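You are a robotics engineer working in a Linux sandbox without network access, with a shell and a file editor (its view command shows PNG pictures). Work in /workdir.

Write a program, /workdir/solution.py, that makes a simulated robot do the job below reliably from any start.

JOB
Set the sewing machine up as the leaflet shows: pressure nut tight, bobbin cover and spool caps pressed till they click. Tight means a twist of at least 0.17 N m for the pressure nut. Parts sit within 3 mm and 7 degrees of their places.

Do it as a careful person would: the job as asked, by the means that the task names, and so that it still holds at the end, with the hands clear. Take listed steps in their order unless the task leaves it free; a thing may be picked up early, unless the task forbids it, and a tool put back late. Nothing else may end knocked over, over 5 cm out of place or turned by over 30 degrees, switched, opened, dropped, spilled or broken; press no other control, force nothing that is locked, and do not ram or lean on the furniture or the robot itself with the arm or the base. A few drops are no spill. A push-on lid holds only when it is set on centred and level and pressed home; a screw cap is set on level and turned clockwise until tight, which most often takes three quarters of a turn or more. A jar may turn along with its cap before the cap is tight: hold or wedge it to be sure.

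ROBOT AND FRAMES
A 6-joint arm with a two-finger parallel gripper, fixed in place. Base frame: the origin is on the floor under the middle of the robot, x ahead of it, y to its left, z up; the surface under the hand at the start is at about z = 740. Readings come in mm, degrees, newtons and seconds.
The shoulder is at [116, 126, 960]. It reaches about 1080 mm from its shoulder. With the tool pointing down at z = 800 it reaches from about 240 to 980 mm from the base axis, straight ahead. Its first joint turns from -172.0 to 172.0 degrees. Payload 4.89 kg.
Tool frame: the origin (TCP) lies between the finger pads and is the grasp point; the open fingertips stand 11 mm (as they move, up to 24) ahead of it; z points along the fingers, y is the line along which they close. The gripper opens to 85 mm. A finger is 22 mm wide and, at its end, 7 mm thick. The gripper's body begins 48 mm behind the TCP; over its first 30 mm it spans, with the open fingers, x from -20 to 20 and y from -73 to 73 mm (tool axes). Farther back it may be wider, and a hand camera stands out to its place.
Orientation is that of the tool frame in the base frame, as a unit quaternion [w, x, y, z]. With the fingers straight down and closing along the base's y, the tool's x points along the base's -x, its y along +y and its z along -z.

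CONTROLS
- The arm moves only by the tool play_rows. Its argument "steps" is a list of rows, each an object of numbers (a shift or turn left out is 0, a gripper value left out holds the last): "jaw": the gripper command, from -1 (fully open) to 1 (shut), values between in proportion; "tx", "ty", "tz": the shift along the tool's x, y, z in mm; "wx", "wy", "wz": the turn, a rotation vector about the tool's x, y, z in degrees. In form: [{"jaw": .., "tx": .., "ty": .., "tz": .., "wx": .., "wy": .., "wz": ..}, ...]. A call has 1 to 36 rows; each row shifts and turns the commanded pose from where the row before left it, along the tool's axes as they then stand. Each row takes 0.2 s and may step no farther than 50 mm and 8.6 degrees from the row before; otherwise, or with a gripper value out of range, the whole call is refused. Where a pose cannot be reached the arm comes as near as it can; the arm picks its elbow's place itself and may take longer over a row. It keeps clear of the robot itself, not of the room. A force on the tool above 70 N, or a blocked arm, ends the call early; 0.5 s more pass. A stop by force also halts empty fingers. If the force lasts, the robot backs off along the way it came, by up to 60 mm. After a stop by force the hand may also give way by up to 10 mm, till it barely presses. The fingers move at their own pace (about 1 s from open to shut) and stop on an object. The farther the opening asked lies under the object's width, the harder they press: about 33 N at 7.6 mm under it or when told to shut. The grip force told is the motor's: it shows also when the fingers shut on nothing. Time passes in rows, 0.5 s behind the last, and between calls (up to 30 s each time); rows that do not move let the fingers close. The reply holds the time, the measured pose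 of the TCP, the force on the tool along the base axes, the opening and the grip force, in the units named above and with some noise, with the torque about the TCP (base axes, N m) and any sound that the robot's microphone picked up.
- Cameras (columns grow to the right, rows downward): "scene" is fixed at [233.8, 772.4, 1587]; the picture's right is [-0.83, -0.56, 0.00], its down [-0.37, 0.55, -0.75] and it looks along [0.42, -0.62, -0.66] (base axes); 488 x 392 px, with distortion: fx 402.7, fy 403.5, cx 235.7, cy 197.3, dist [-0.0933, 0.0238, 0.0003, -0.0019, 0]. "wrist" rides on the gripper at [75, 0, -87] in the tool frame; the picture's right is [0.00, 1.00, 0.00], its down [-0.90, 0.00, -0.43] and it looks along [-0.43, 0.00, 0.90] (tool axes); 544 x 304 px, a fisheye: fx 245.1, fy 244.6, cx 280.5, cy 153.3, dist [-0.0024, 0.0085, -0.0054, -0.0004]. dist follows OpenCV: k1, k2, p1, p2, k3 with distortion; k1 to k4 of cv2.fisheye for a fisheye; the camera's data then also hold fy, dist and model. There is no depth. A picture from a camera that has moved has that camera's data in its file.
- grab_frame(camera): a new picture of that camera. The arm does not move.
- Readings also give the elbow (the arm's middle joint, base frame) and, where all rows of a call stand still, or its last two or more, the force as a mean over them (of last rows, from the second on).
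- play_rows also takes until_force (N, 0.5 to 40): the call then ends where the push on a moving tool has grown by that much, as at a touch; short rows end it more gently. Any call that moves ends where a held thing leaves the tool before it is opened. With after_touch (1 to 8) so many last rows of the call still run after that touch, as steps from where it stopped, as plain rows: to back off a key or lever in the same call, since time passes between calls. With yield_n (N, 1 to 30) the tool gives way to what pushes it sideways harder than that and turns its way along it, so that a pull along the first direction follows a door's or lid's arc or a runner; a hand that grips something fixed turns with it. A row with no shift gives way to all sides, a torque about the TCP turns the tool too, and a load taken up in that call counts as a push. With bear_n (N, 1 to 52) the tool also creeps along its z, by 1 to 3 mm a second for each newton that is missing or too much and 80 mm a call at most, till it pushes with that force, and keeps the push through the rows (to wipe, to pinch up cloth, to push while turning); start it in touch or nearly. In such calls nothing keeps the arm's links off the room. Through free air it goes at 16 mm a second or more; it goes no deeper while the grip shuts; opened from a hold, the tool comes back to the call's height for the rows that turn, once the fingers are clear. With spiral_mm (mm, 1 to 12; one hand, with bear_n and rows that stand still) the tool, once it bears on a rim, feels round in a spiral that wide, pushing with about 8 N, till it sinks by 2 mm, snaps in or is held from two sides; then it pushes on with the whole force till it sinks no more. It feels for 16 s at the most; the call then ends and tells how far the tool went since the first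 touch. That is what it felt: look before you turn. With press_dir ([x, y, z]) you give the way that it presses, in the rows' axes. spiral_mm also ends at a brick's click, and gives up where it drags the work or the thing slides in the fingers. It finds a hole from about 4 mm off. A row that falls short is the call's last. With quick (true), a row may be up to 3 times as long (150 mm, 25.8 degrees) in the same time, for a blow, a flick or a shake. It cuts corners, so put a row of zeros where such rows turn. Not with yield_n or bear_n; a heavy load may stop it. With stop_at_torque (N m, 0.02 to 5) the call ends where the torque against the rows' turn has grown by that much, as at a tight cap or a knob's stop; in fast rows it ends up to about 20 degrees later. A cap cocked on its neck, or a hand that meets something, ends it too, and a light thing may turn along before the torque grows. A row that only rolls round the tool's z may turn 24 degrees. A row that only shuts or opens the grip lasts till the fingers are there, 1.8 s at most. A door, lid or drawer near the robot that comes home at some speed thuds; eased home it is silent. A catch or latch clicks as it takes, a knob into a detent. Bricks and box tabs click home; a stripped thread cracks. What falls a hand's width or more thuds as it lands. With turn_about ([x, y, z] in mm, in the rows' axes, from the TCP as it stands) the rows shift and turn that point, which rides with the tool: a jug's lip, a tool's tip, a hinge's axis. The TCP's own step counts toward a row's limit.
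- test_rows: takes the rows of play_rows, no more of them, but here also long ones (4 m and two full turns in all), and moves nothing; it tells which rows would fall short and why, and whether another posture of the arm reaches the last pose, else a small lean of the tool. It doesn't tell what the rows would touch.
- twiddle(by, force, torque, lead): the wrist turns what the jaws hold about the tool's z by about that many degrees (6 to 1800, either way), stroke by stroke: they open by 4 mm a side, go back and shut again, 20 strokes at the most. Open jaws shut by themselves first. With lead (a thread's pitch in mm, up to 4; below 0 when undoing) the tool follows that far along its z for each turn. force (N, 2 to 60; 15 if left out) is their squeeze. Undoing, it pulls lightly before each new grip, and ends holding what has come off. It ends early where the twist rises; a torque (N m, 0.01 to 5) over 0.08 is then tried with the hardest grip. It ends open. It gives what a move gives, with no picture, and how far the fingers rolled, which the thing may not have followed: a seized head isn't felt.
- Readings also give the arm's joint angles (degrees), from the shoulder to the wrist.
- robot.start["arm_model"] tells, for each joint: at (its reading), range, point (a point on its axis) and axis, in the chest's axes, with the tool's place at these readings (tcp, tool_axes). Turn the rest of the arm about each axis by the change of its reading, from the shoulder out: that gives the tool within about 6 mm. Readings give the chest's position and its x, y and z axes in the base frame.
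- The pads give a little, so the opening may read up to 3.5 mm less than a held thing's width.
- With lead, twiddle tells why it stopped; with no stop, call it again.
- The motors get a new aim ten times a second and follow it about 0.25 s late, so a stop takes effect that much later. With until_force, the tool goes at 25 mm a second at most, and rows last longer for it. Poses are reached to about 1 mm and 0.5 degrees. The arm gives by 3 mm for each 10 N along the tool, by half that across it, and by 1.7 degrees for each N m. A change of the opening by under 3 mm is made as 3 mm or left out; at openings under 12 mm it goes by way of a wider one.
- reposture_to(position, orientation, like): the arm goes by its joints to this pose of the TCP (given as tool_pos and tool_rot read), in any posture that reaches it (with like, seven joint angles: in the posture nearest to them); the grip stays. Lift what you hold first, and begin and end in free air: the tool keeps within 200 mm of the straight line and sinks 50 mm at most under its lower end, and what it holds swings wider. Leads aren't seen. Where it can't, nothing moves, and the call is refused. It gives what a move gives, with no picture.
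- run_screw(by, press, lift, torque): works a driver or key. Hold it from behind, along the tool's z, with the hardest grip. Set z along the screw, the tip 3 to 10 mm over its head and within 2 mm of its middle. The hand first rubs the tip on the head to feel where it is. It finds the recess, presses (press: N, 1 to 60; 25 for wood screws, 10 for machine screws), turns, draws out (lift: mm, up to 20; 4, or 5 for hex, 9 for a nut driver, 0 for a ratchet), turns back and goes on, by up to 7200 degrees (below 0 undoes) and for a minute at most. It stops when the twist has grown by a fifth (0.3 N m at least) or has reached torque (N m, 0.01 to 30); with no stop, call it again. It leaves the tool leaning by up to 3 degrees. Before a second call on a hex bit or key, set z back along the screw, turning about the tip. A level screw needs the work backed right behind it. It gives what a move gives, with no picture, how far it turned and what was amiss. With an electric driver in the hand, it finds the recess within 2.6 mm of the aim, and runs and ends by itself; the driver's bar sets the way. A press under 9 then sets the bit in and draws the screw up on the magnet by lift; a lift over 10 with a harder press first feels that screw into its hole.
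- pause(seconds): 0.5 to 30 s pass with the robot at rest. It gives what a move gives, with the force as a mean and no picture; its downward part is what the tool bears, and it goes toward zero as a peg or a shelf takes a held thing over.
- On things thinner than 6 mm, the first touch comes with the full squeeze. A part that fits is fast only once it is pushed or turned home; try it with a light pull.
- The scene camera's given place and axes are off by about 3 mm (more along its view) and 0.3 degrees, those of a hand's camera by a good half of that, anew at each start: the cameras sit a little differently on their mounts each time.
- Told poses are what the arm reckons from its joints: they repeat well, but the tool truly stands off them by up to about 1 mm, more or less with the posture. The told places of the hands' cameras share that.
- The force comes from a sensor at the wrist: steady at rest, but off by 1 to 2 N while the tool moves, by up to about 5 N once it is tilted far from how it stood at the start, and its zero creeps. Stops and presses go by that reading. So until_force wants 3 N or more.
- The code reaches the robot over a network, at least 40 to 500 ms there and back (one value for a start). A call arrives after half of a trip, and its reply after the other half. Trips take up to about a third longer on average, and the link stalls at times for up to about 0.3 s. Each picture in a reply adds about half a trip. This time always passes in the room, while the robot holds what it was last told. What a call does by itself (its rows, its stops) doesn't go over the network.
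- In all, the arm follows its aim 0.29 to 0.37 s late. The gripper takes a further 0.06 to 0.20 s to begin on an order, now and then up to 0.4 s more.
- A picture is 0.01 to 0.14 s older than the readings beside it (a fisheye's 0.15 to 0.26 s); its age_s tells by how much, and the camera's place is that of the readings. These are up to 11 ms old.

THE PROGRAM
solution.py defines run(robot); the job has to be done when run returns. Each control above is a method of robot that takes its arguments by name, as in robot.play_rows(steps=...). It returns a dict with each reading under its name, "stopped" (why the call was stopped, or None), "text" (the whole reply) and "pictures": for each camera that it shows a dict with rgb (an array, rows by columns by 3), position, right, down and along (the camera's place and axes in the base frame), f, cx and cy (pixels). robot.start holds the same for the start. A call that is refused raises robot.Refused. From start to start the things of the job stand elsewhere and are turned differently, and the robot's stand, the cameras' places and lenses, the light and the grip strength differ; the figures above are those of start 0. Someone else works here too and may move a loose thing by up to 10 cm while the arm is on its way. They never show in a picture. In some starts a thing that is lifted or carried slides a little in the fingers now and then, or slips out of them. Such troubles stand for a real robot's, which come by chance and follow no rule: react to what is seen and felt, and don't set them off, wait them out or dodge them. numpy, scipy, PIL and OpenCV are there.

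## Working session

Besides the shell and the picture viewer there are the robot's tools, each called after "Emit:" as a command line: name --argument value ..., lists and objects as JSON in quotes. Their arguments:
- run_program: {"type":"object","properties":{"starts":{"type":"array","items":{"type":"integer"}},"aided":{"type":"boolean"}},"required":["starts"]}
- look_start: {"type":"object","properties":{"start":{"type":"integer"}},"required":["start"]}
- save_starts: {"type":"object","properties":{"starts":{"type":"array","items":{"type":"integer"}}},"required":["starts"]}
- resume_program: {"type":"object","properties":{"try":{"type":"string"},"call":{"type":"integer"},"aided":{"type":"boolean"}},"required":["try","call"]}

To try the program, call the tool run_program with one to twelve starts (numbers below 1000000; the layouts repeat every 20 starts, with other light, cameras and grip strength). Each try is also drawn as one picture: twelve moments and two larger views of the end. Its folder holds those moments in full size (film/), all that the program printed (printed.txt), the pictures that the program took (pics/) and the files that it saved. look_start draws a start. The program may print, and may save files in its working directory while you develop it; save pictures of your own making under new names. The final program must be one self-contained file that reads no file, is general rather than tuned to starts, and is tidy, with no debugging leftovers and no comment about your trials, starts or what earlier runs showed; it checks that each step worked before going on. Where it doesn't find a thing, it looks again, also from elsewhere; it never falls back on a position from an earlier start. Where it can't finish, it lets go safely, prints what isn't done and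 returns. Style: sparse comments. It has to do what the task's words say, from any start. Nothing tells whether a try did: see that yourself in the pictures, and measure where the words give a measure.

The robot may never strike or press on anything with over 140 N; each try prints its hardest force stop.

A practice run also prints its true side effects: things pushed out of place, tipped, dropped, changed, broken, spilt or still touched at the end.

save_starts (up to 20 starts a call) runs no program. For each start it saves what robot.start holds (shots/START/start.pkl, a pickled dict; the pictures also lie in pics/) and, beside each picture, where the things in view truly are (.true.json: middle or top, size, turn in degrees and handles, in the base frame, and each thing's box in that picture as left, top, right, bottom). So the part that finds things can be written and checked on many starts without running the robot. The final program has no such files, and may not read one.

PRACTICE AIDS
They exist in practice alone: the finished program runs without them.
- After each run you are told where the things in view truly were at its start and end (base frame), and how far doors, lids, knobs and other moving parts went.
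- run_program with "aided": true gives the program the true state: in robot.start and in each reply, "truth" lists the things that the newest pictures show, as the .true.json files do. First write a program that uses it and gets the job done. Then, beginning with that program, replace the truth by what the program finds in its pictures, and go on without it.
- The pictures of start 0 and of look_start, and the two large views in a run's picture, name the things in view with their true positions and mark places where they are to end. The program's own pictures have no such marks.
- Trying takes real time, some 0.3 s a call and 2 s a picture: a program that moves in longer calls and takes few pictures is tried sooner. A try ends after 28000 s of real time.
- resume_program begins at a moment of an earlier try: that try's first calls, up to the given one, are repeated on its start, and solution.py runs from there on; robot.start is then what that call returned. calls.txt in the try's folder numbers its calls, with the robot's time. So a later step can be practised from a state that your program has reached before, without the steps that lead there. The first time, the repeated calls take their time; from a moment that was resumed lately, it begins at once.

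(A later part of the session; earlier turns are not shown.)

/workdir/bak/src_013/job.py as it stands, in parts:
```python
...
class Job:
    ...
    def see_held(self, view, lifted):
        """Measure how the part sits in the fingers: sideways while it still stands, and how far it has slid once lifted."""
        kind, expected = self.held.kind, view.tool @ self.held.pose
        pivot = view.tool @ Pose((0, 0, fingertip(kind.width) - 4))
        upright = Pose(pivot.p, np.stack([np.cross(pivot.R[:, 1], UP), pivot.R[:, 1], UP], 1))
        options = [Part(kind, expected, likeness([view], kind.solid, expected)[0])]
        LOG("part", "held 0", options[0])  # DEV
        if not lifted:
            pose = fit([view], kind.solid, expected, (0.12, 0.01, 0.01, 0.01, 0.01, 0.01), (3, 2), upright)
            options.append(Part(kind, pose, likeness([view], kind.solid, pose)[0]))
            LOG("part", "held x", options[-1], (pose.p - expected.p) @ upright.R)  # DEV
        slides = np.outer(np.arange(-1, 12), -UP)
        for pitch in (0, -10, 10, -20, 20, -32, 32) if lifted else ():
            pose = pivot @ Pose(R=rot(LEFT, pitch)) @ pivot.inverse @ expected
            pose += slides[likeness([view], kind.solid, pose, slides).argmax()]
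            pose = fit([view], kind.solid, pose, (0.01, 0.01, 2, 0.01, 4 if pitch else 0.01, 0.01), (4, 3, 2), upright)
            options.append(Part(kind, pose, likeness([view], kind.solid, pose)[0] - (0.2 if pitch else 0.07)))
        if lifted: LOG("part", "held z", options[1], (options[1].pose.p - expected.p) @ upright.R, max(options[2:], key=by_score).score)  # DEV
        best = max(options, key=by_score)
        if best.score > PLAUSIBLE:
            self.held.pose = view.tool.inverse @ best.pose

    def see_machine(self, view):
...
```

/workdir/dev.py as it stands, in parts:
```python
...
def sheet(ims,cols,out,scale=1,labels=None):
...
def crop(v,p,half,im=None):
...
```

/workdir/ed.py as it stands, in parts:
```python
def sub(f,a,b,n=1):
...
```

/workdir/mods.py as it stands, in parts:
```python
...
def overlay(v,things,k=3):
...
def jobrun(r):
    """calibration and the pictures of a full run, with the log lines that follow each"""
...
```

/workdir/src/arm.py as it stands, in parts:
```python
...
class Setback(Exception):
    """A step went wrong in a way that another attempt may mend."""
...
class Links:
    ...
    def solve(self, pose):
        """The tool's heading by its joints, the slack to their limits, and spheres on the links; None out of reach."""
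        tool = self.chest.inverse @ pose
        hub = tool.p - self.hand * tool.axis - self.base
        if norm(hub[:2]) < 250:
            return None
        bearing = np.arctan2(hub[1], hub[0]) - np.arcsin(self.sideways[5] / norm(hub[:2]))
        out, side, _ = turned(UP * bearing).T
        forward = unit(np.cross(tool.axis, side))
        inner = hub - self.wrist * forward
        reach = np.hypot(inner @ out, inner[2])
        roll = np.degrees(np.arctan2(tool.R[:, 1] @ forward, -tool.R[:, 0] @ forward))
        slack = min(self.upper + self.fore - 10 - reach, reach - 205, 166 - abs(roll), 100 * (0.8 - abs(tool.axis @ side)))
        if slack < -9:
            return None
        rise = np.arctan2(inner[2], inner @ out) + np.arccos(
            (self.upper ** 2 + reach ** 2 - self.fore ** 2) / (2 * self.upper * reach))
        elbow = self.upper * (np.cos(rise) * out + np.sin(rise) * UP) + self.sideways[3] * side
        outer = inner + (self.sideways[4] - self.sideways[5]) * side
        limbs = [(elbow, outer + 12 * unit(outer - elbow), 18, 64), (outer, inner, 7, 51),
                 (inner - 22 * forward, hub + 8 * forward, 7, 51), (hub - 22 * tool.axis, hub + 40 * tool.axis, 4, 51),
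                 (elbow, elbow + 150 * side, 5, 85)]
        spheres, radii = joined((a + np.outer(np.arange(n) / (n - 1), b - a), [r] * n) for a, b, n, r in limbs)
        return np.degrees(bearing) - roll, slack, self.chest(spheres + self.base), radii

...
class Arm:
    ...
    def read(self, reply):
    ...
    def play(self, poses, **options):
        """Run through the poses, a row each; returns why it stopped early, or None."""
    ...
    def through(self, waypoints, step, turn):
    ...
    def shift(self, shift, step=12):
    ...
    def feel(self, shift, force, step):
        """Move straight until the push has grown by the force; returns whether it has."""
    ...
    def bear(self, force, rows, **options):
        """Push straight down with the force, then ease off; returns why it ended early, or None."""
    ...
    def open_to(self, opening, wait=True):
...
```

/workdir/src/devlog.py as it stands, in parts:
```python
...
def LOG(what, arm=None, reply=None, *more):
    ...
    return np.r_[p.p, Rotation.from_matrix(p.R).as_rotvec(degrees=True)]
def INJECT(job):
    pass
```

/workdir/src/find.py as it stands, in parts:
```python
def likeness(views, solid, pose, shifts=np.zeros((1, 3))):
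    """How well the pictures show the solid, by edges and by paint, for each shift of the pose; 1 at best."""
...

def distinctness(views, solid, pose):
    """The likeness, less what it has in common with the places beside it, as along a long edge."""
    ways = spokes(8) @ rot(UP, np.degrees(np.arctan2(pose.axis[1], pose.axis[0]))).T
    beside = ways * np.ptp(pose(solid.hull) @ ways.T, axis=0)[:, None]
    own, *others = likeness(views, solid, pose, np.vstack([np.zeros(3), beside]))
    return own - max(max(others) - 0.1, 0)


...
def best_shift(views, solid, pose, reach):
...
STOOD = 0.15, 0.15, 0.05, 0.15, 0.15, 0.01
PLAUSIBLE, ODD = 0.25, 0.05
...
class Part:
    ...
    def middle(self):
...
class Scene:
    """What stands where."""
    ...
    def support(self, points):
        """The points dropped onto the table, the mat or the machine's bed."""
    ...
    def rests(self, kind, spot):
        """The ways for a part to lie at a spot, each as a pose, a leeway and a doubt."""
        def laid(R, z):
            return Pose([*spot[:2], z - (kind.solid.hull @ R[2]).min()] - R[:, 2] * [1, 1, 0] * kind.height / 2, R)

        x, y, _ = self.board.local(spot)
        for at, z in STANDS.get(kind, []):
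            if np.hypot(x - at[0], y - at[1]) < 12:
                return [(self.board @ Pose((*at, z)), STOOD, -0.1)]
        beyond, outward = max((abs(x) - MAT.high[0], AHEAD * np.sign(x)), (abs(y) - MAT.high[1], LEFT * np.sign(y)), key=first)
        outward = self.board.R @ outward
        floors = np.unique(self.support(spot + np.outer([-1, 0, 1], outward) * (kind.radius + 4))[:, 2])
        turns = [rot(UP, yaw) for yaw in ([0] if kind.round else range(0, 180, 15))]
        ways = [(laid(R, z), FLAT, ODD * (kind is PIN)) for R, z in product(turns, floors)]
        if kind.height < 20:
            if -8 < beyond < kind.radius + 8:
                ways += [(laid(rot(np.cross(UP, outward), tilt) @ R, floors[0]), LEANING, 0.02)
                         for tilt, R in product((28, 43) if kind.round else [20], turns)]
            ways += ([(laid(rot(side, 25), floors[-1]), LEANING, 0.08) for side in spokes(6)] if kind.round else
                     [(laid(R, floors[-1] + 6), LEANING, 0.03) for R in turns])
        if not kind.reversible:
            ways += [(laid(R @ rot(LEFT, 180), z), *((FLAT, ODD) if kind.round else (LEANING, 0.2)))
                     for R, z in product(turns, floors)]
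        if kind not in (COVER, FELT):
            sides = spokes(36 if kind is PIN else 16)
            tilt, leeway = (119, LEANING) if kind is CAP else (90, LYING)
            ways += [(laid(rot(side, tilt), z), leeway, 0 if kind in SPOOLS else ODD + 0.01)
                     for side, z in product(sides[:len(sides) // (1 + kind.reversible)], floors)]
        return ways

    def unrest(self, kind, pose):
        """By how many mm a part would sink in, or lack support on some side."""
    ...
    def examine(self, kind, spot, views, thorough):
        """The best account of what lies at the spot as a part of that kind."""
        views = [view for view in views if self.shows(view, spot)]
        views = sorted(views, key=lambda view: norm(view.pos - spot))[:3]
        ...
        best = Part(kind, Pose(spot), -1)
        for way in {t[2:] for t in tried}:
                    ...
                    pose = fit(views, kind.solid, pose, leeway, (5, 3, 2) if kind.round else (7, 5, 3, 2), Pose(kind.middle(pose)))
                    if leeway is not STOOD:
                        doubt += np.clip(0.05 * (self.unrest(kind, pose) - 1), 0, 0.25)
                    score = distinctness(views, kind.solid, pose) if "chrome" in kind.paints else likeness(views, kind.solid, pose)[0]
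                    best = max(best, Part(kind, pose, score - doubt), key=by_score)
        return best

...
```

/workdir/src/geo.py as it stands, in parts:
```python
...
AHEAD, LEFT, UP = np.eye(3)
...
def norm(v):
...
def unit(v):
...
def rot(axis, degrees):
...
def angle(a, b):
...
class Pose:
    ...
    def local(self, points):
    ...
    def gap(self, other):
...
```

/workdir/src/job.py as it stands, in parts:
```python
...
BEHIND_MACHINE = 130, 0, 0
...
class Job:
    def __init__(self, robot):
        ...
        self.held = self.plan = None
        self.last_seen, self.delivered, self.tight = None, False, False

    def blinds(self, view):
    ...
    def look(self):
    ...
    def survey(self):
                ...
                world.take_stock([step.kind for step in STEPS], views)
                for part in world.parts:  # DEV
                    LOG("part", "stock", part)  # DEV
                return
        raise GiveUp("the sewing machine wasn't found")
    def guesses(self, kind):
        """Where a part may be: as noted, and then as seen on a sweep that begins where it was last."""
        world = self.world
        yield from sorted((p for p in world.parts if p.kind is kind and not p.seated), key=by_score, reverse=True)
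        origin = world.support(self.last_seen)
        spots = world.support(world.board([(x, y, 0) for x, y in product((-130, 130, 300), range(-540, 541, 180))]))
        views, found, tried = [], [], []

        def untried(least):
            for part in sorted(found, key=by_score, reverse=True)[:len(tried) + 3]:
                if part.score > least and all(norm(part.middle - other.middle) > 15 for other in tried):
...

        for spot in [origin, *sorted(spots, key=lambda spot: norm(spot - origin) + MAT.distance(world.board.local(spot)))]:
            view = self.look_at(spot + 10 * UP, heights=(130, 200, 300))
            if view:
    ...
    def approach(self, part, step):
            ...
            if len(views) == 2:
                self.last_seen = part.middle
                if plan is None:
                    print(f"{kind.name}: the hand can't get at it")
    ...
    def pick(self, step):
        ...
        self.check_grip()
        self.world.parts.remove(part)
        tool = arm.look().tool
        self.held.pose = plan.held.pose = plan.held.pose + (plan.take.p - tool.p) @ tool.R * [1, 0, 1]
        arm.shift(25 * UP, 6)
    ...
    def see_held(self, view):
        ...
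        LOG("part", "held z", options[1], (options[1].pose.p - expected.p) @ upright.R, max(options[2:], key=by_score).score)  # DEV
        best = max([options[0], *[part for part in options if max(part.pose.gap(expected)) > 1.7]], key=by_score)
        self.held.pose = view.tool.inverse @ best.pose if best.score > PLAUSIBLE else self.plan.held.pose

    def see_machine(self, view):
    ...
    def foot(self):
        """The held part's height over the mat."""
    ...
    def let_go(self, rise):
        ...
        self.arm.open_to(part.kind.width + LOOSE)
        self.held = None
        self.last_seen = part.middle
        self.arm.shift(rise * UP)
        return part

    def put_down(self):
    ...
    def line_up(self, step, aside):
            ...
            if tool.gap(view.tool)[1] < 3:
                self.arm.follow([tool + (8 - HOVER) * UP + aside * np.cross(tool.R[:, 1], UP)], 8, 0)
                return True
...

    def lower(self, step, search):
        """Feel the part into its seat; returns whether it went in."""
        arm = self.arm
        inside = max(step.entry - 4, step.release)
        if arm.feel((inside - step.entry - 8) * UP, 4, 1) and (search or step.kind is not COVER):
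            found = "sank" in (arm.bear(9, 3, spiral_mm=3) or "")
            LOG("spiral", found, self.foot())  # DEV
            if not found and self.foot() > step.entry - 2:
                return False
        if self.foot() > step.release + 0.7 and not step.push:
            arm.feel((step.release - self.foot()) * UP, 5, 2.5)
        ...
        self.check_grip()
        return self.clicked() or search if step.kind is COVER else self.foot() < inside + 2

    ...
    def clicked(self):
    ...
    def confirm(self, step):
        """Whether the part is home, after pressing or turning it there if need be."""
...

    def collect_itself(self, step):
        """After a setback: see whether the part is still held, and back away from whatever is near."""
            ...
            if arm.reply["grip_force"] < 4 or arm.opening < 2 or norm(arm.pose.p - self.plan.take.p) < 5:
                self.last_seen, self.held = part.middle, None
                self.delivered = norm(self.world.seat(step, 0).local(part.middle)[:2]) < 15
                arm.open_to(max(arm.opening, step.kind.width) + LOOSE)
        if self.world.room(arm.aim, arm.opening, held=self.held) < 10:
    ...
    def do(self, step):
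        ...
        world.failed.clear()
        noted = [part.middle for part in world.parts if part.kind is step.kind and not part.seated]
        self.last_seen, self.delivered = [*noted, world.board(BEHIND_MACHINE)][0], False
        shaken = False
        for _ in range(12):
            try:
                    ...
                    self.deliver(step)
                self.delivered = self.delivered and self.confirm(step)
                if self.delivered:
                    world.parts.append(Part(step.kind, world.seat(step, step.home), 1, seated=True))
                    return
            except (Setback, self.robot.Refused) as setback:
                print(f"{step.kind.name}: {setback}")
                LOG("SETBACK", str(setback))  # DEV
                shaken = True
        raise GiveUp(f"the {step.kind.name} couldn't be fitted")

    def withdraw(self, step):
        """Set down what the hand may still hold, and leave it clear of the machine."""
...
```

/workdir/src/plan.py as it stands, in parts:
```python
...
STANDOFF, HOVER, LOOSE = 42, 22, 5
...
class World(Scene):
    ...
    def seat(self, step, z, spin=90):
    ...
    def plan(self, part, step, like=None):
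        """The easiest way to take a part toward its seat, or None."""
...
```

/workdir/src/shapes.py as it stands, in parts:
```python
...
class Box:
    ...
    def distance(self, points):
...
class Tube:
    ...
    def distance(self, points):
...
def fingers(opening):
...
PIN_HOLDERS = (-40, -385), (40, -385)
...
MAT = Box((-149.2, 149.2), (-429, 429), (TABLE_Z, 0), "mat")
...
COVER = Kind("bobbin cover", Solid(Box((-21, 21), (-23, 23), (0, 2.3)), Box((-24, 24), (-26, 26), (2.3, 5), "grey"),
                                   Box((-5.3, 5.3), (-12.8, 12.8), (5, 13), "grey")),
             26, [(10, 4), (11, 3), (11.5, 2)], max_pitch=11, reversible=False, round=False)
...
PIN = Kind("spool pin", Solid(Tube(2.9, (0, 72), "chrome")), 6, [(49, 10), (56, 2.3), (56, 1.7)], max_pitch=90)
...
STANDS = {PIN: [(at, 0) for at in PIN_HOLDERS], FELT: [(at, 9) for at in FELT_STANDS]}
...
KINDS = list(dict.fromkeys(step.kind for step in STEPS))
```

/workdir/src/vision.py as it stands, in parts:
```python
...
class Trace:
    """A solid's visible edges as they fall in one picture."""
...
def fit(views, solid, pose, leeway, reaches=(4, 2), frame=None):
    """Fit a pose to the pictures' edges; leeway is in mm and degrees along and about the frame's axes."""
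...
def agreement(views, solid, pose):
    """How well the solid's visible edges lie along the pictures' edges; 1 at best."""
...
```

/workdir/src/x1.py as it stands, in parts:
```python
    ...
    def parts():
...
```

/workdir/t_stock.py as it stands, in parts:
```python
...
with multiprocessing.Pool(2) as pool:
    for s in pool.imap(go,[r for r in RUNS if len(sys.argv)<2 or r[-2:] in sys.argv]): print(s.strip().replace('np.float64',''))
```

View /workdir/v/a.png

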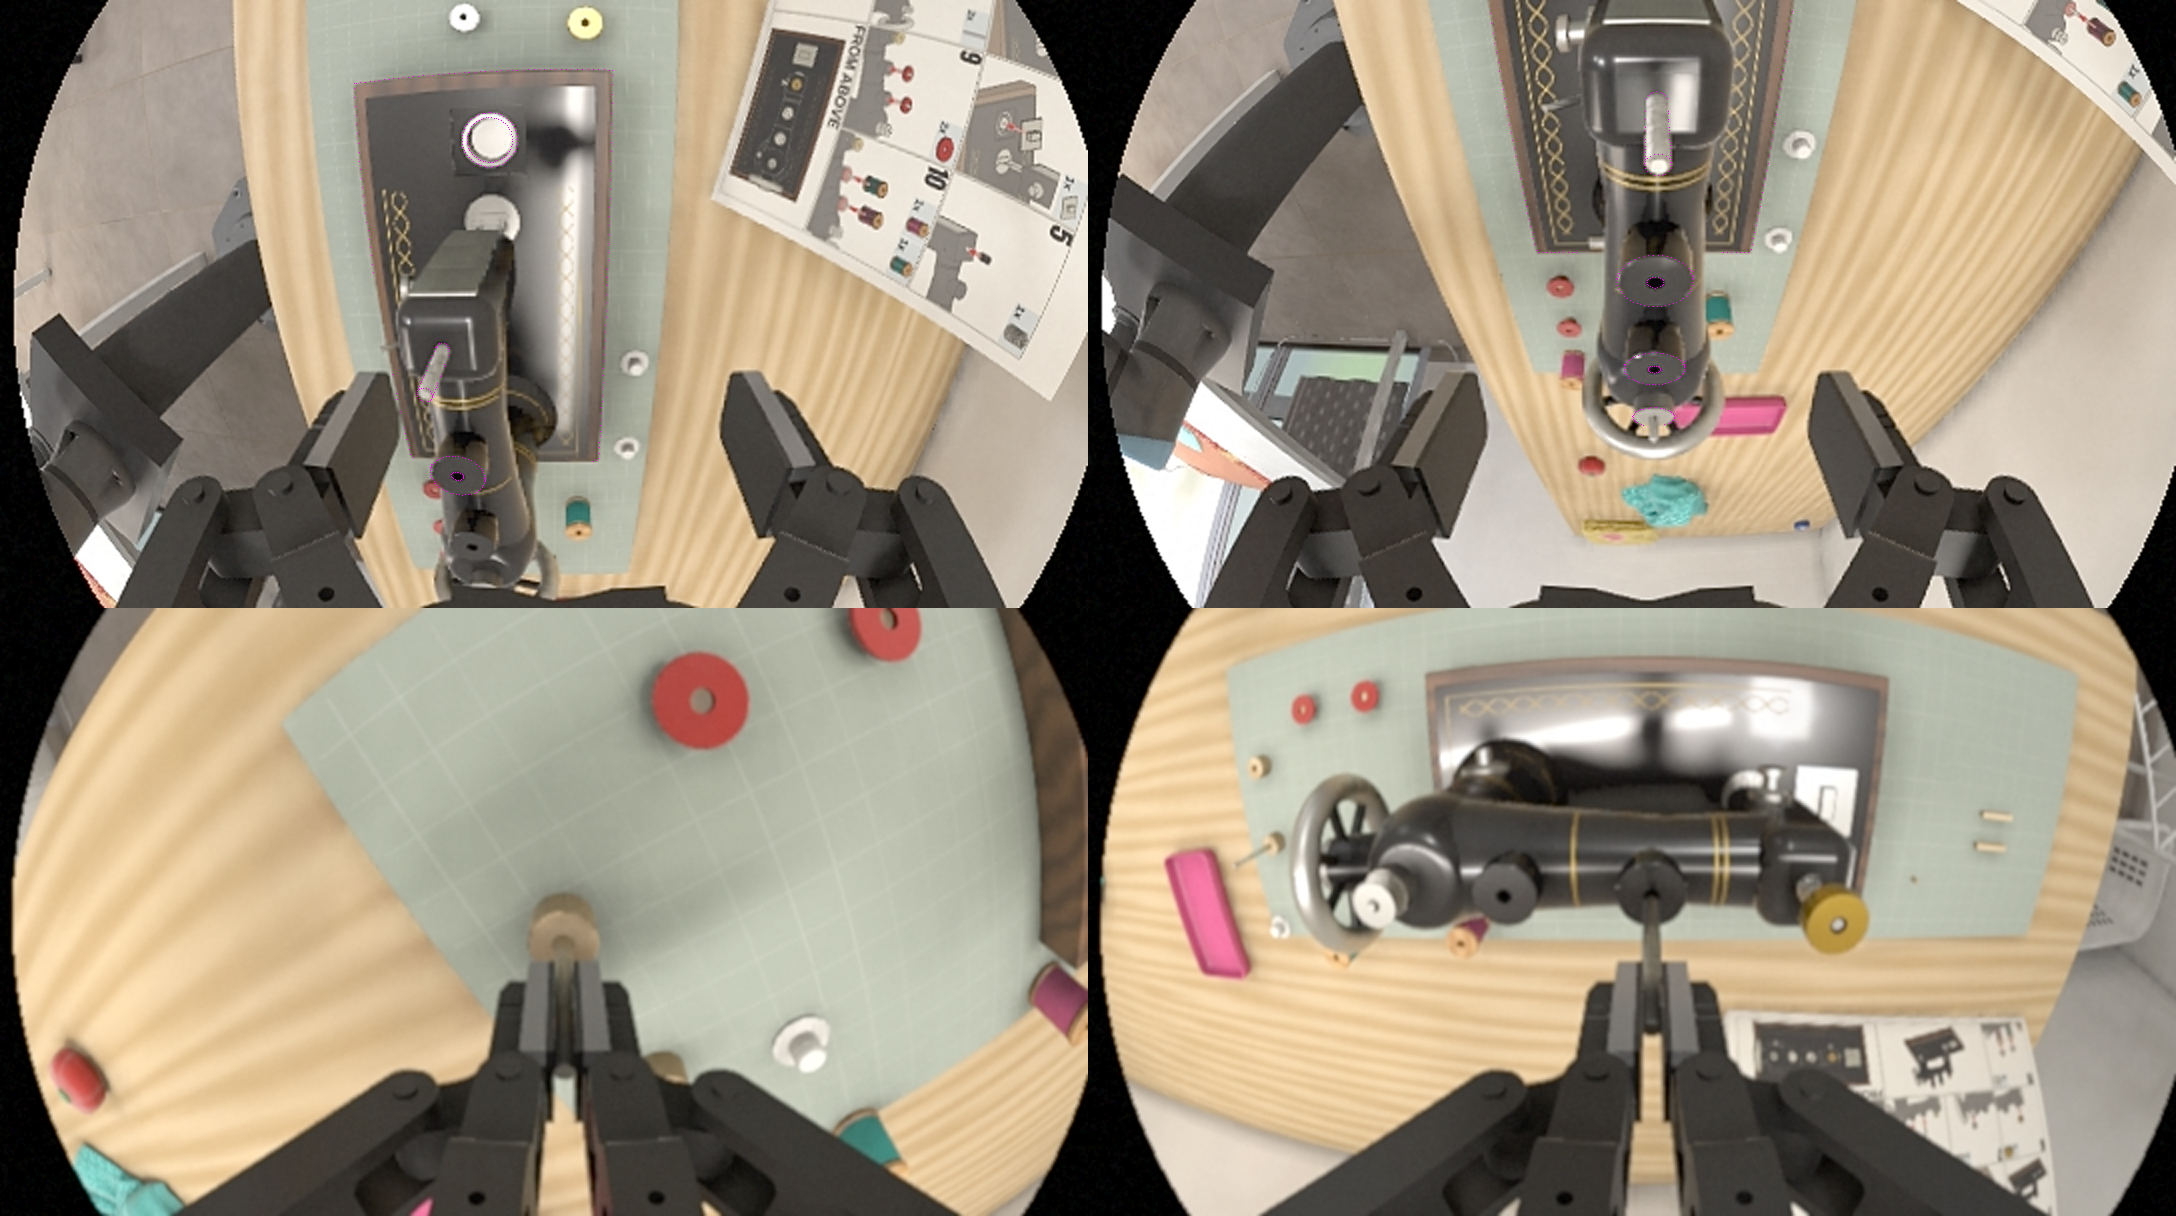

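```bash
cd /workdir && export OMP_NUM_THREADS=1 OPENBLAS_NUM_THREADS=1
cat > t_pin.py <<'E'
from mods import *
import multiprocessing
def go(r):
    b,m,L,view,_=jobrun(r); out=[]; held=[]
    sc=Scene(b); sc.machine=m
    for n,ls in L.items():
        if ls[0] not in (None,'spool pin','spool felt','teal spool','pink spool'): continue
        v=view(n)
        if any(l.startswith('held 0 spool pin') for l in ls[1:]):
            pose=v.tool@Pose((0,0,63.45),rot(LEFT,180)); s=np.arange(-2,27)
            sc_=[likeness([v],PIN.solid,pose+-UP*k)[0] for k in s]
            held.append((r[-7:],n,s[np.argmax(sc_)],round(max(sc_),2),round(sc_[2],2))); continue
        if v.opening<10: continue
        for at in PIN_HOLDERS:
            p=b@Pose((*at,0)); mid=PIN.middle(p)
            if norm(mid-v.pos)>260 or Trace(v,PIN.solid,p).share<.6: continue
            there=any(t['name']=='spool pin' and norm(mid-t['centre'])<5 for t in v.r['truth'])
            s,q=best_shift([v],PIN.solid,p,1); q=fit([v],PIN.solid,q,STOOD,(5,3,2),Pose(mid))
            out.append((there,likeness([v],PIN.solid,q)[0],distinctness([v],PIN.solid,q),agreement([v],PIN.solid,q),angle(unit(v.pos-mid),UP),r[-7:],n))
    return out,held
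with multiprocessing.Pool(2) as pool: R=pool.map(go,sorted(glob.glob('runs/01[3-9]*')))
A=sum((r[0] for r in R),[])
for t in True,False:
    X=np.array([a[1:5] for a in A if a[0]==t and a[4]>12]); print(t,len(X)); print(np.percentile(X,[0,3,10,50,90,97,100],axis=0).T.round(2))
print(*[h for r in R for h in r[1]],sep='\n')
E
python3 t_pin.py | sed 's/np.float64//g;s/np.int64//g'
```

```text
True 95
[[ 0.19  0.23  0.26  0.34  0.45  0.52  0.58]
 [ 0.08  0.09  0.13  0.27  0.41  0.46  0.58]
 [ 0.28  0.35  0.39  0.47  0.56  0.61  0.63]
 [14.23 14.5  16.1  22.5  25.91 28.62 39.18]]
False 125
[[-0.4  -0.36 -0.31 -0.24 -0.07 -0.02  0.24]
 [-0.4  -0.36 -0.31 -0.24 -0.07 -0.03  0.12]
 [-0.26 -0.22 -0.14 -0.04  0.03  0.07  0.16]
 [13.35 14.32 18.92 40.03 55.87 57.29 63.84]]
('start28', 46, (-1), (0.12), (0.1))
('start28', 47, (20), (0.35), (0.34))
('start28', 50, (-2), (0.15), (0.1))
('start28', 51, (20), (0.33), (0.31))
('start32', 44, (-2), (0.13), (0.1))
('start32', 45, (22), (0.29), (0.25))
('start32', 48, (-1), (0.14), (0.1))
('start32', 49, (21), (0.32), (0.25))
('start34', 50, (-1), (0.13), (0.1))
('start34', 51, (-1), (0.32), (0.31))
('start34', 54, (0), (0.12), (0.12))
('start34', 55, (0), (0.27), (0.27))
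('start41', 43, (20), (0.33), (0.31))
('start41', 46, (2), (0.34), (0.28))
('start43', 49, (2), (0.34), (0.28))
('start43', 52, (-2), (0.27), (0.23))
('start43', 53, (26), (0.24), (0.18))
('start43', 54, (-2), (0.2), (0.16))
('start44', 42, (0), (0.36), (0.36))
('start44', 45, (-1), (0.4), (0.38))
('start49', 49, (0), (0.35), (0.35))
('start49', 52, (21), (0.3), (0.29))
('start50', 47, (24), (0.35), (0.3))
('start50', 50, (0), (0.28), (0.28))
('start51', 43, (-1), (0.3), (0.25))
('start51', 46, (-1), (0.34), (0.32))
('start53', 59, (20), (0.35), (0.22))
('start53', 62, (20), (0.27), (0.2))
('start55', 43, (-2), (0.32), (0.28))
('start55', 46, (1), (0.32), (0.31))
('start42', 51, (0), (0.3), (0.3))
('start42', 55, (1), (0.36), (0.34))
('start43', 53, (17), (0.41), (0.19))
('start43', 54, (18), (0.36), (0.13))
('start43', 55, (20), (0.39), (0.09))
('start43', 56, (20), (0.37), (0.07))
('start43', 57, (20), (0.37), (0.08))
('start43', 61, (-1), (0.35), (0.32))
('start45', 54, (-1), (0.27), (0.25))
('start45', 77, (2), (0.34), (0.31))
('start46', 52, (-1), (0.37), (0.36))
('start46', 56, (-2), (0.3), (0.29))
('start49', 54, (-2), (0.38), (0.34))
('start49', 58, (2), (0.36), (0.33))
('start53', 52, (22), (0.26), (0.19))
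('start53', 56, (-1), (0.22), (0.22))
```

```bash
cd /workdir && awk '/STEP pressure nut/{c++} c==1' runs/015_start45/log.txt | head -44 | cut -c1-170; awk '/STEP teal/{c++} c==1' runs/015_start53/log.txt | head -44 | cut -c1-170;  awk '/STEP spool cap/{c++} c==1' runs/015_start43/log.txt | head -24 | cut -c1-170
```

```text
  > STEP pressure nut
   .156 t264 [827.2, -235.6, 826.6] F [0.0, 0.1, 0.5] w 85.1 0.0  
   pic 39 cpu 34
  > seen pressure nut [ 827.6 -234.2  756.9] tilt 0.0 score 0.81 TRUE off [-0.6 -0.8  0.1] tilt 0
   .159 t268 [828.0, -234.8, 819.5] F [0.2, -0.4, 0.8] w 39.2 0.1  
   pic 40 cpu 34
  > seen pressure nut [ 827.7 -234.5  756.9] tilt 0.0 score 0.82 TRUE off [-0.7 -0.5  0.1] tilt 0
  > plan [  0.     0.    27.08   0.   180.     0.  ] 38.8 True 0.0
   .161 t270 [828.0, -234.8, 819.5] F [0.1, -0.4, 0.6] w 39.2 0.1  
   .162 t273 [829.1, -235.0, 776.5] F [0.7, -0.7, 0.5] w 39.2 0.0  
   .163 t274 [829.0, -235.0, 776.5] F [0.3, -0.7, -1.0] w 24.8 28.8  
   pic 41 cpu 35
   .165 t277 [828.4, -234.6, 802.0] F [0.5, -0.1, -1.0] w 24.8 28.4  
   .167 t282 [501.8, -405.8, 1041.2] F [0.6, -0.8, -1.2] w 24.8 28.5  
   pic 42 cpu 35
  > held 0 pressure nut [ 500.8 -404.9 1021.5] tilt 0.3 score 0.50 TRUE off [ 0.3  0.1 -0.5] tilt 0
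  > held z pressure nut [ 500.8 -404.9 1022.8] tilt 0.3 score 0.58 [ 0.   -0.01  1.31] 0.5 TRUE off [ 0.3  0.1 -1.8] tilt 0
  > machine [-0.07  0.23] [0.06 0.18 0.05]
   .170 t284 [502.2, -404.8, 1043.0] F [0.3, 0.0, -0.4] w 24.8 28.8  
   pic 43 cpu 35
  > held 0 pressure nut [ 502.3 -405.1 1023.2] tilt 5.0 score 0.52 TRUE off [ 1.1 -0.2 -0.2] tilt 5
  > held z pressure nut [ 502.3 -405.1 1024.7] tilt 5.0 score 0.62 [ 0.   -0.    1.47] 0.52 TRUE off [ 1.1 -0.2 -1.7] tilt 5
  > machine [-0.16  0.02] [ 0.01 -0.09  0.06]
   .173 t286 [504.0, -405.4, 1043.2] F [0.1, 0.2, -0.7] w 24.8 28.7  
   pic 44 cpu 36
  > held 0 pressure nut [ 502.5 -404.5 1023.4] tilt 0.1 score 0.51 TRUE off [ 0.7  0.  -0.4] tilt 0
  > held z pressure nut [ 502.5 -404.5 1025.1] tilt 0.1 score 0.61 [0.   0.01 1.73] 0.52 TRUE off [ 0.7  0.  -2.1] tilt 0
  > machine [-0.28  0.06] [-0.17 -0.05  0.05]
   .175 t288 [503.8, -405.4, 1027.8] F [0.3, 0.6, -0.4] w 24.8 28.4  
   .176 t291 [503.3, -405.3, 1019.8] F [0.6, -0.5, -0.6] w 24.8 28.9 stopped in row 12: touch 
   .177 t296 [503.4, -405.8, 1014.1] F [-0.4, -0.1, 0.2] w 24.3 19.9 stopped in row 3: it sank and bears again, or is held from two sides {'the tool went since the first 
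   .178 t298 [503.4, -405.8, 1014.1] F [-0.1, -0.6, -0.2] w 24.3 20.7  
  > spiral True 239.54
  > lowered 239.54
   .179 t351 [503.1, -405.0, 1012.6] F [-0.3, 0.1, 0.4] w 37.1 0.0  {'fingers rolled': 720.0, 'strokes': 6}
   .180 t352 [502.9, -405.9, 1012.8] F [0.5, 0.0, -0.2] w 37.1 0.0  
   .181 t406 [502.9, -404.6, 1012.1] F [-0.3, -0.2, 0.2] w 36.5 0.1  {'fingers rolled': 720.0, 'strokes': 6}
   .182 t407 [503.5, -405.6, 1012.1] F [-1.1, -0.2, -0.2] w 36.5 0.1  
   .183 t462 [503.2, -404.6, 1010.7] F [-0.1, -0.3, 0.5] w 36.5 0.0  {'fingers rolled': 720.0, 'strokes': 6}
   .184 t463 [503.0, -405.8, 1011.0] F [-0.3, 0.3, -0.5] w 36.5 0.1  
   .185 t476 [503.4, -405.7, 1011.1] F [-0.5, 0.2, 0.5] w 36.5 0.0 the twist at the wrist rose to the torque asked for {'fingers rolled': 8.0, 'strokes': 2}
   .186 t477 [503.4, -405.7, 1011.2] F [-0.5, 0.5, 0.8] w 36.5 0.0  
   .187 t491 [503.4, -405.9, 1011.3] F [-0.2, 0.0, -0.7] w 37.1 0.0 the twist at the wrist rose to the torque asked for {'fingers rolled': 0.0, 'strokes': 2}
   .188 t492 [503.4, -405.9, 1011.4] F [0.0, -0.5, -0.2] w 37.1 0.1  
  > STEP teal spool
   .319 t806 [749.4, -93.9, 837.1] F [0.1, -1.2, 0.3] w 85.1 0.1  
   pic 67 cpu 52
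  > seen teal spool [750.1 -95.6 754.9] tilt 90.0 score 0.74 TRUE off [-0.1 -0.4 -0.9] tilt 90
   .322 t811 [750.3, -132.1, 802.9] F [-1.4, 0.0, 0.9] w 43.9 0.0  
   pic 68 cpu 53
  > seen teal spool [750.2 -95.4 754.8] tilt 89.8 score 0.63 TRUE off [-0.2 -0.6 -0.8] tilt 90
  > plan [  25.98    0.     28.75   -0.   -120.     -0.  ] 43.5 True 29.81
   .324 t814 [749.3, -132.1, 803.3] F [-1.4, -0.2, 0.8] w 43.9 0.1  
   .325 t817 [749.5, -111.5, 766.5] F [-1.0, -1.0, 1.2] w 43.9 0.0  
   .326 t819 [749.5, -111.4, 766.7] F [-0.9, -1.0, 1.2] w 28.8 18.7  
   pic 69 cpu 54
   .328 t822 [749.3, -111.2, 791.4] F [-1.0, -0.5, -0.6] w 28.8 19.2  
   .330 t825 [749.5, -110.6, 1048.7] F [-1.1, -0.2, 0.0] w 23.9 0.1 stopped in row 11: the held thing left the tool {'heard': 'thud, thud'}
  > SETBACK stopped in row 11: the held thing left the tool; the commanded pose is now the measured one
   .331 t826 [749.5, -110.6, 1048.8] F [-1.0, -0.3, 0.1] w 23.9 0.1  
   .332 t828 [749.5, -110.6, 1048.8] F [-1.0, 0.0, 0.3] w 34.7 0.1  
   .334 t832 [749.2, -97.9, 879.6] F [-0.9, -0.7, -0.1] w 85.1 0.1  
   pic 70 cpu 54
  > sweep [ 116. -458.] 0.67
   .337 t836 [930.0, -89.9, 836.0] F [-0.8, -0.4, 1.0] w 85.1 0.1  
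   pic 71 cpu 55
  > seen teal spool [930.1 -88.3 754.9] tilt 90.1 score 0.44 TRUE off [-1.1 -0.7  0.1] tilt 90
   .340 t841 [936.6, -82.7, 810.8] F [-0.5, -1.5, 0.1] w 43.7 0.1  
   pic 72 cpu 55
  > seen teal spool [929.5 -88.5 754.8] tilt 90.5 score 0.60 TRUE off [-0.5 -0.5  0.2] tilt 90
  > plan [ 30.     0.    13.75  -0.   -90.    -0.  ] 43.5 True 0.51
   .342 t843 [935.4, -83.2, 810.7] F [-0.6, -1.2, 0.2] w 43.7 0.0  
   .343 t846 [935.8, -83.2, 768.9] F [-0.5, -0.8, 1.3] w 43.7 0.0  
   .344 t849 [935.9, -83.1, 769.1] F [-0.6, -0.6, 1.4] w 29.9 19.3  
   pic 73 cpu 56
   .346 t851 [935.8, -82.9, 793.9] F [0.0, -2.0, 0.3] w 29.9 19.7  
   .348 t860 [628.4, 353.2, 1081.8] F [-3.1, 2.6, -3.0] w 29.9 20.0  
   .349 t862 [629.0, 353.6, 1080.6] F [-4.6, 4.3, -4.2] w 29.9 19.9  
   pic 74 cpu 56
  > held 0 teal spool [ 642.9  353.6 1072.4] tilt 0.3 score 0.67 TRUE off [ 0.1  0.4 -1.4] tilt 180
  > held z teal spool [ 642.9  353.6 1072.4] tilt 0.3 score 0.59 [0.   0.09 0.07] 0.36 TRUE off [ 0.1  0.4 -1.4] tilt 180
  > machine [0. 0.] [0. 0. 0.]
   .351 t864 [627.2, 352.8, 1067.1] F [-4.1, 3.8, -4.1] w 29.9 19.6  
   .352 t867 [627.4, 353.0, 1056.1] F [-3.8, 3.2, -4.4] w 29.9 20.1  
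   .353 t872 [627.4, 353.0, 1006.1] F [-4.7, 4.3, -1.1] w 29.9 19.5  
  > lowered 226.33
   .354 t874 [627.4, 352.9, 1005.4] F [-3.7, 3.6, -4.2] w 34.7 0.0  
   .355 t876 [627.4, 352.9, 1073.2] F [-3.8, 3.6, -4.8] w 34.7 0.1  
  > STEP spool cap
   .398 t951 [302.7, -820.1, 827.2] F [-1.2, -0.1, -0.7] w 85.2 0.0  
   pic 82 cpu 60
  > seen spool cap [ 303.  -818.6  757.1] tilt 0.0 score 0.81 TRUE off [-0.  -0.4 -0.1] tilt 0
   .401 t955 [302.9, -819.4, 820.7] F [-0.9, -0.6, 0.5] w 28.0 0.1  
   pic 83 cpu 61
  > seen spool cap [ 303.1 -818.7  757.1] tilt 0.0 score 0.82 TRUE off [-0.1 -0.3 -0.1] tilt 0
  > plan [  0.     0.    28.98   0.   180.     0.  ] 28 True 0.0
   .403 t957 [303.8, -818.1, 820.9] F [-1.6, -0.4, 0.5] w 28.0 0.1  
   .404 t961 [303.8, -818.3, 778.6] F [-1.9, 0.3, 1.0] w 28.0 0.0  
   .405 t962 [303.9, -818.3, 778.8] F [-1.6, 0.3, 1.2] w 14.0 28.0  
   pic 84 cpu 61
   .407 t965 [304.0, -818.8, 803.7] F [-1.5, -0.3, -0.5] w 14.0 28.0  
   .409 t967 [303.7, -797.4, 909.2] F [-1.1, 0.3, -0.2] w 6.5 0.1 stopped in row 4: the held thing left the tool 
  > SETBACK stopped in row 4: the held thing left the tool; the commanded pose is now the measured one
   .410 t968 [303.8, -797.5, 909.0] F [-0.9, 0.2, -0.6] w 6.5 0.1  
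   .411 t970 [303.8, -797.5, 909.0] F [-0.9, -0.1, -0.5] w 19.2 0.1  
   .413 t973 [276.6, -925.4, 824.1] F [-2.4, -0.4, 0.7] w 85.2 0.0  
   pic 85 cpu 62
  > seen spool cap [ 294.  -937.4  757.1] tilt 0.0 score 0.78 TRUE off [-0.  -0.6 -0.1] tilt 0
   .416 t977 [289.1, -917.4, 820.1] F [-1.9, -0.5, 0.4] w 28.0 0.1  
   pic 86 cpu 63
  > seen spool cap [ 294.  -937.6  757.1] tilt 0.0 score 0.78 TRUE off [-0.  -0.4 -0.1] tilt 0
  > plan [   3.76    0.     31.52   -0.   -160.     -0.  ] 28 True 20.0
```

```bash
cd /workdir && export OMP_NUM_THREADS=1 OPENBLAS_NUM_THREADS=1 && python3 - <<'E'
from ed import sub
sub('job','''        best = max([options[0], *[part for part in options if max(part.pose.gap(expected)) > 1.7]], key=by_score)
        self.held.pose = view.tool.inverse @ best.pose if best.score > PLAUSIBLE else self.plan.held.pose
''','''        best = max(options, key=by_score)
        moved = best.score > PLAUSIBLE and max(best.pose.gap(expected)) > 1.7
        self.held.pose = view.tool.inverse @ best.pose if moved else self.plan.held.pose
''')
sub('job','''                self.arm.follow([tool + (8 - HOVER) * UP + aside * np.cross(tool.R[:, 1], UP)], 8, 0)''',
'''                self.arm.follow([tool + aside * np.cross(tool.R[:, 1], UP)], 8, 0)''')
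sub('job','''    def lower(self, step, search):
        """Feel the part into its seat; returns whether it went in."""
        arm = self.arm
        inside = max(step.entry - 4, step.release)
        if arm.feel((inside - step.entry - 8) * UP, 4, 1) and (search or step.kind is not COVER):
            found = "sank" in (arm.bear(9, 3, spiral_mm=3) or "")
            LOG("spiral", found, self.foot())  # DEV
            if not found and self.foot() > step.entry - 2:
                return False
''','''    def note_foot(self, height):
        """The held part was felt to reach at least this far down: allow for a slide in the fingers."""
        slide = self.foot() - height
        if slide > 3:
            LOG("slid", slide)  # DEV
            self.held.pose = self.plan.held.pose = self.held.pose + -slide * UP @ self.arm.pose.R

    def hemmed_in(self):
        """Whether the held part meets something on both sides, as it does once it is in its seat."""
        arm, middle = self.arm, self.arm.aim
        for side in 3, -3:
            met = arm.feel(side * middle.R[:, 1], 3.5, 0.3)
            arm.follow([middle], rest=0)
            if not met:
                return False
        return True

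    def lower(self, step, search):
        """Feel the part into its seat; returns whether it went in."""
        arm = self.arm
        inside = max(step.entry - 4, step.release)
        if arm.feel((inside - step.entry - HOVER) * UP, 4, 1.1) and (search or step.kind is not COVER):
            found = self.hemmed_in()
            LOG("hemmed", found, self.foot())  # DEV
            if not found:
                self.note_foot(step.entry)
                found = "sank" in (arm.bear(9, 3, spiral_mm=3) or "") or self.hemmed_in()
                LOG("spiral", found, self.foot())  # DEV
            if not found:
                return False
            self.note_foot(inside)
''')
sub('job','''        return self.clicked() or search if step.kind is COVER else self.foot() < inside + 2''',
'''        return self.clicked() or search if step.kind is COVER else self.foot() < inside + 2 or self.hemmed_in()''')
sub('job','''        self.last_seen, self.delivered, self.tight = None, False, False
''','''        self.delivered = self.tight = False
        self.leads = {kind: [] for kind in KINDS}  # where such parts were last known to be
''')
sub('job','''                for part in world.parts:  # DEV
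                    LOG("part", "stock", part)  # DEV
''','''                for kind, stands in STANDS.items():
                    self.leads[kind] += [world.board((*at, z + kind.height / 2)) for at, z in stands]
                for part in world.parts:  # DEV
                    LOG("part", "stock", part)  # DEV
''')
sub('job','''        """Where a part may be: as noted, and then as seen on a sweep that begins where it was last."""
        world = self.world
        yield from sorted((p for p in world.parts if p.kind is kind and not p.seated), key=by_score, reverse=True)
        origin = world.support(self.last_seen)
        spots = world.support(world.board([(x, y, 0) for x, y in product((-130, 130, 300), range(-540, 541, 180))]))
''','''        """Where a part may be: as noted, and then as seen on a sweep that begins where it was last."""
        world = self.world
        for part in sorted((p for p in world.parts if p.kind is kind and not p.seated), key=by_score, reverse=True):
            self.leads[kind].append(part.middle)
            yield part
        leads = self.leads[kind][:-4:-1] or [world.board(BEHIND_MACHINE)]
        spots = sorted(world.board([(x, y, 0) for x, y in product((-130, 130, 300), range(-540, 541, 180))]),
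                       key=lambda spot: norm(spot - leads[0]) + MAT.distance(world.board.local(spot)))
''')
sub('job','''        for spot in [origin, *sorted(spots, key=lambda spot: norm(spot - origin) + MAT.distance(world.board.local(spot)))]:
''','''        for spot in world.support(np.array(leads + spots)):
''')
sub('job','''                self.last_seen = part.middle
                if plan is None:''','''                if plan is None:''')
sub('job','''        self.world.parts.remove(part)
        tool = arm.look().tool''','''        self.world.parts.remove(part)
        self.leads[kind] = [spot for spot in self.leads[kind] if norm(spot - part.middle) > 25]
        tool = arm.look().tool''')
sub('job','''        self.last_seen = part.middle
        self.arm.shift(rise * UP)''','''        self.arm.shift(rise * UP)''')
sub('job','''                self.last_seen, self.held = part.middle, None
                self.delivered = norm(self.world.seat(step, 0).local(part.middle)[:2]) < 15
''','''                self.held = None
                self.delivered = norm(self.world.seat(step, 0).local(part.middle)[:2]) < 15
                if not self.delivered and not any(map(part.overlaps, self.world.parts)):
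                    self.note_fallen(step.kind, part.middle)
''')
sub('job','''    def collect_itself(''','''    def note_fallen(self, kind, point):
        self.world.parts.append(Part(kind, Pose(self.world.support(point)), 1))

    def collect_itself(''')
sub('job','''        noted = [part.middle for part in world.parts if part.kind is step.kind and not part.seated]
        self.last_seen, self.delivered = [*noted, world.board(BEHIND_MACHINE)][0], False
        shaken = False
''','''        self.delivered = shaken = False
''')
sub('job','''                self.delivered = self.delivered and self.confirm(step)
                if self.delivered:
                    world.parts.append(Part(step.kind, world.seat(step, step.home), 1, seated=True))
                    return
''','''                if self.delivered:
                    home = world.seat(step, step.home)
                    if self.confirm(step):
                        world.parts.append(Part(step.kind, home, 1, seated=True))
                        return
                    self.delivered = False
                    self.note_fallen(step.kind, home.p)
''')
sub('find','''STOOD, -0.1)]''','''STOOD, -0.15)]''')
sub('find','''                    if leeway is not STOOD:
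                        doubt += np.clip(0.05 * (self.unrest(kind, pose) - 1), 0, 0.25)
                    score = distinctness(views, kind.solid, pose) if "chrome" in kind.paints else likeness(views, kind.solid, pose)[0]
                    best = max(best, Part(kind, pose, score - doubt), key=by_score)''','''                    if leeway is not STOOD:
                        doubt += np.clip(0.05 * (self.unrest(kind, pose) - 1), 0, 0.25)
                        if "chrome" in kind.paints:
                            doubt += max(likeness_beside(views, kind.solid, pose) - 0.1, 0)
                    best = max(best, Part(kind, pose, likeness(views, kind.solid, pose)[0] - doubt), key=by_score)''')
sub('find','''def distinctness(views, solid, pose):
    """The likeness, less what it has in common with the places beside it, as along a long edge."""
''','''def likeness_beside(views, solid, pose):
    """The best likeness next to the pose; it is high where the picture only shows some long edge."""
''')
sub('find','''    beside = ways * np.ptp(pose(solid.hull) @ ways.T, axis=0)[:, None]
    own, *others = likeness(views, solid, pose, np.vstack([np.zeros(3), beside]))
    return own - max(max(others) - 0.1, 0)
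''','''    return likeness(views, solid, pose, ways * np.ptp(pose(solid.hull) @ ways.T, axis=0)[:, None]).max()
''')
sub('arm','''        limbs = [(elbow, outer + 12 * unit(outer - elbow), 18, 64), (outer, inner, 7, 51),
''','''        end = outer + 12 * unit(outer - elbow)
        limbs = [(elbow, end, 18, 64), *[(elbow + k * side, outer + k * side, 16, 57) for k in (-25, 25)], (outer, inner, 7, 51),
''')
sub('devlog','''def INJECT(job):
    pass''','''DROPS = []
def INJECT(job):
    if not DROPS or "truth" not in job.robot.start:
        return
    rng = np.random.default_rng(int(abs(job.robot.start["pictures"]["scene"]["cx"]) * 1000))
    todo = [k for k in KINDS if k.name in DROPS or "all" in DROPS]
    arm, follow = job.arm, job.arm.follow
    def dropping(waypoints, step=45, rest=2):
        if job.held and job.held.kind in todo and step == 35:
            todo.remove(job.held.kind)
            poses = arm.through(waypoints, step, 8)
            arm.play(poses[:rng.integers(2, 13) if rng.random() < 0.75 else rng.integers(2, len(poses) + 1)])
            jaw = arm.jaw
            arm.open_to(job.held.kind.width + 6)
            arm.open_to((1 - jaw) * 42.5)
            LOG("INJECTED", job.world.board.local(arm.pose.p).round())
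            raise Setback("injected drop")
        follow(waypoints, step, rest)
    arm.follow = dropping
    do = job.do
    def going_on(step):
        try:
            do(step)
        except GiveUp as e:
            print("GAVE UP", e)
            LOG("GAVEUP")
            job.withdraw(step)
    job.do = going_on''')
E
cat > build.sh <<'E'
#!/bin/bash
cd /workdir/src
if [ "$1" = dev ]; then cat geo.py devlog.py shapes.py vision.py find.py arm.py plan.py job.py | sed "s/^DROPS = \[\]/DROPS = [$2]/" > ../solution.py
else cat geo.py shapes.py vision.py find.py arm.py plan.py job.py | grep -v '# DEV$' > ../solution.py; fi
python3 -c "import ast;ast.parse(open('/workdir/solution.py').read())"
E
cat t_plan.py; time python3 t_plan.py | cut -c1-330
python3 - <<'E'
from mods import *
b,m,L,view,start=jobrun('runs/015_start53')
ims=[]
for n in (67,68,71,72,75,76,77):
    v=view(n)
    for t in v.r['truth']:
        if t['name']=='teal spool' and n<76 or n>75 and t['name']=='pink spool': ims.append(crop(v,np.array(t['centre']),70,overlay(v,[])))
sheet(ims,4,'v/a.png',1)
E
```

```text
from mods import *
import time,multiprocessing
def go(r):
    sc,vs=scene_of(r); s=st(r); w=World(sc.board,Links(s)); w.machine=sc.machine
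    globals()['LOG']=lambda *a:None
    w.find_leaflet(vs[:3]); w.take_stock([s.kind for s in STEPS],vs); out=r[-2:]; t0=time.time()
    for step in STEPS:
        ps=[p for p in w.parts if p.kind is step.kind and not p.seated]
        out+=' '+ab(step.kind.name)
        if ps:
            p=ps[0]
            for k in range(3):
                pl=w.plan(p,step); w.parts.remove(p)
                if pl is None: out+='!NOPLAN'; break
                pitch=angle(pl.held.pose.axis,-UP); lean=angle(pl.take.axis,-UP)
                if pitch>1 or lean>1: out+='(p%.0f l%.0f)'%(pitch,lean)
                c,g=w.to_seat(pl.held,step) if pl.direct else w.to_free_spot(pl.held,p.middle)
                top=g@pl.held.pose.inverse+UP*(HOVER+(step.entry-step.release)*pl.direct)
                if not next(w.route(pl.take+25*UP,top,step.kind.width,pl.held),None): out+='!NOROUTE'
                if pl.direct: break
                out+='>'; p=Part(p.kind,g); w.parts.append(p)
        else: out+='?'
        w.parts.append(Part(step.kind,w.seat(step,step.home),1,True))
    return out+' %.0fs'%(time.time()-t0)
with multiprocessing.Pool(2) as pool:
    for s in pool.imap(go,[r for r in RUNS if len(sys.argv)<2 or r[-2:] in sys.argv]): print(s)
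leaflet [222.48 310.48  -9.97] [0.56] leaflet [243.   308.53  -9.97] [0.55] leaflet [236.89 297.42  -9.96] [0.55] leaflet [214.82 284.16  -9.98] [0.54] leaflet [201.58 321.72  -9.98] [0.53] leaflet [201.45 230.43  -9.97] [0.82] leaflet [185.41 241.63  -9.97] [0.81] leaflet [189.27 255.61  -9.96] [0.75] leaflet [205.27 304.38  -9
25 boca(p11 l21)>(p11 l11) fubo(p11 l11) boco(p11 l11) prsp prnu embo(p20 l20) sppi sppi spfe spfe tesp pisp(p75 l15) spca spca(p20 l20) 13s
26 boca(p11 l11) fubo(p11 l20)>(p11 l11) boco(p11 l11) prsp prnu embo(p20 l16)> sppi sppi spfe spfe tesp pisp spca spca 11s
23 boca(p11 l29)>(p11 l11) fubo(p11 l11) boco(p11 l11) prsp prnu embo sppi sppi spfe spfe tesp(p11 l11) pisp(p11 l11) spca spca(p20 l20) 12s
27 boca(p11 l11) fubo(p11 l11) boco(p11 l11) prsp(p11 l11) prnu(p11 l11)> embo sppi sppi spfe spfe tesp pisp spca spca(p11 l19)> 13s
28 boca(p11 l11) fubo(p11 l11) boco(p11 l11) prsp prnu embo(p11 l11) sppi sppi spfe spfe tesp pisp spca spca 10s
29 boca(p20 l20)>(p11 l11) fubo(p11 l11) boco(p0 l9)>(p11 l11) prsp(p11 l11) prnu(p30 l30)> embo(p20 l20) sppi sppi spfe spfe tesp pisp spca(p11 l11) spca(p20 l20) 14s
32 boca(p11 l11) fubo(p11 l11) boco(p11 l11) prsp prnu embo sppi sppi spfe spfe tesp pisp(p75 l15) spca spca(p20 l18)> 9s
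33 boca(p11 l11) fubo(p0 l10)>(p11 l11) boco(p20 l20)>(p11 l11) prsp? prnu(p30 l30)> embo(p20 l20) sppi sppi spfe spfe tesp(p75 l17) pisp spca spca 11s
34 boca(p11 l11) fubo(p20 l20)>(p11 l11) boco(p11 l11) prsp prnu(p11 l11)> embo sppi sppi spfe spfe tesp pisp spca spca 11s
35 boca(p11 l11) fubo(p11 l11) boco(p11 l11) prsp prnu embo sppi sppi spfe spfe tesp(p90 l7) pisp spca spca(p30 l8)> 8s
36 boca(p11 l11) fubo(p11 l24)>(p11 l11) boco(p0 l13)>(p11 l11) prsp prnu embo sppi sppi spfe spfe tesp(p75 l15) pisp spca spca 10s
37 boca(p11 l11) fubo(p11 l11) boco(p0 l19)>(p11 l11) prsp prnu embo sppi sppi spfe spfe tesp pisp(p75 l15) spca spca 9s
38 boca(p20 l27)>(p11 l11) fubo(p11 l11) boco(p11 l11) prsp prnu embo sppi sppi spfe spfe tesp pisp spca(p0 l27)> spca(p0 l39)> 12s
40 boca(p11 l11) fubo(p11 l11) boco(p11 l11) prsp prnu(p11 l11)> embo sppi sppi spfe spfe tesp pisp(p90 l7) spca spca 10s
real	2m9.593s
user	4m10.141s
sys	0m0.794s
```

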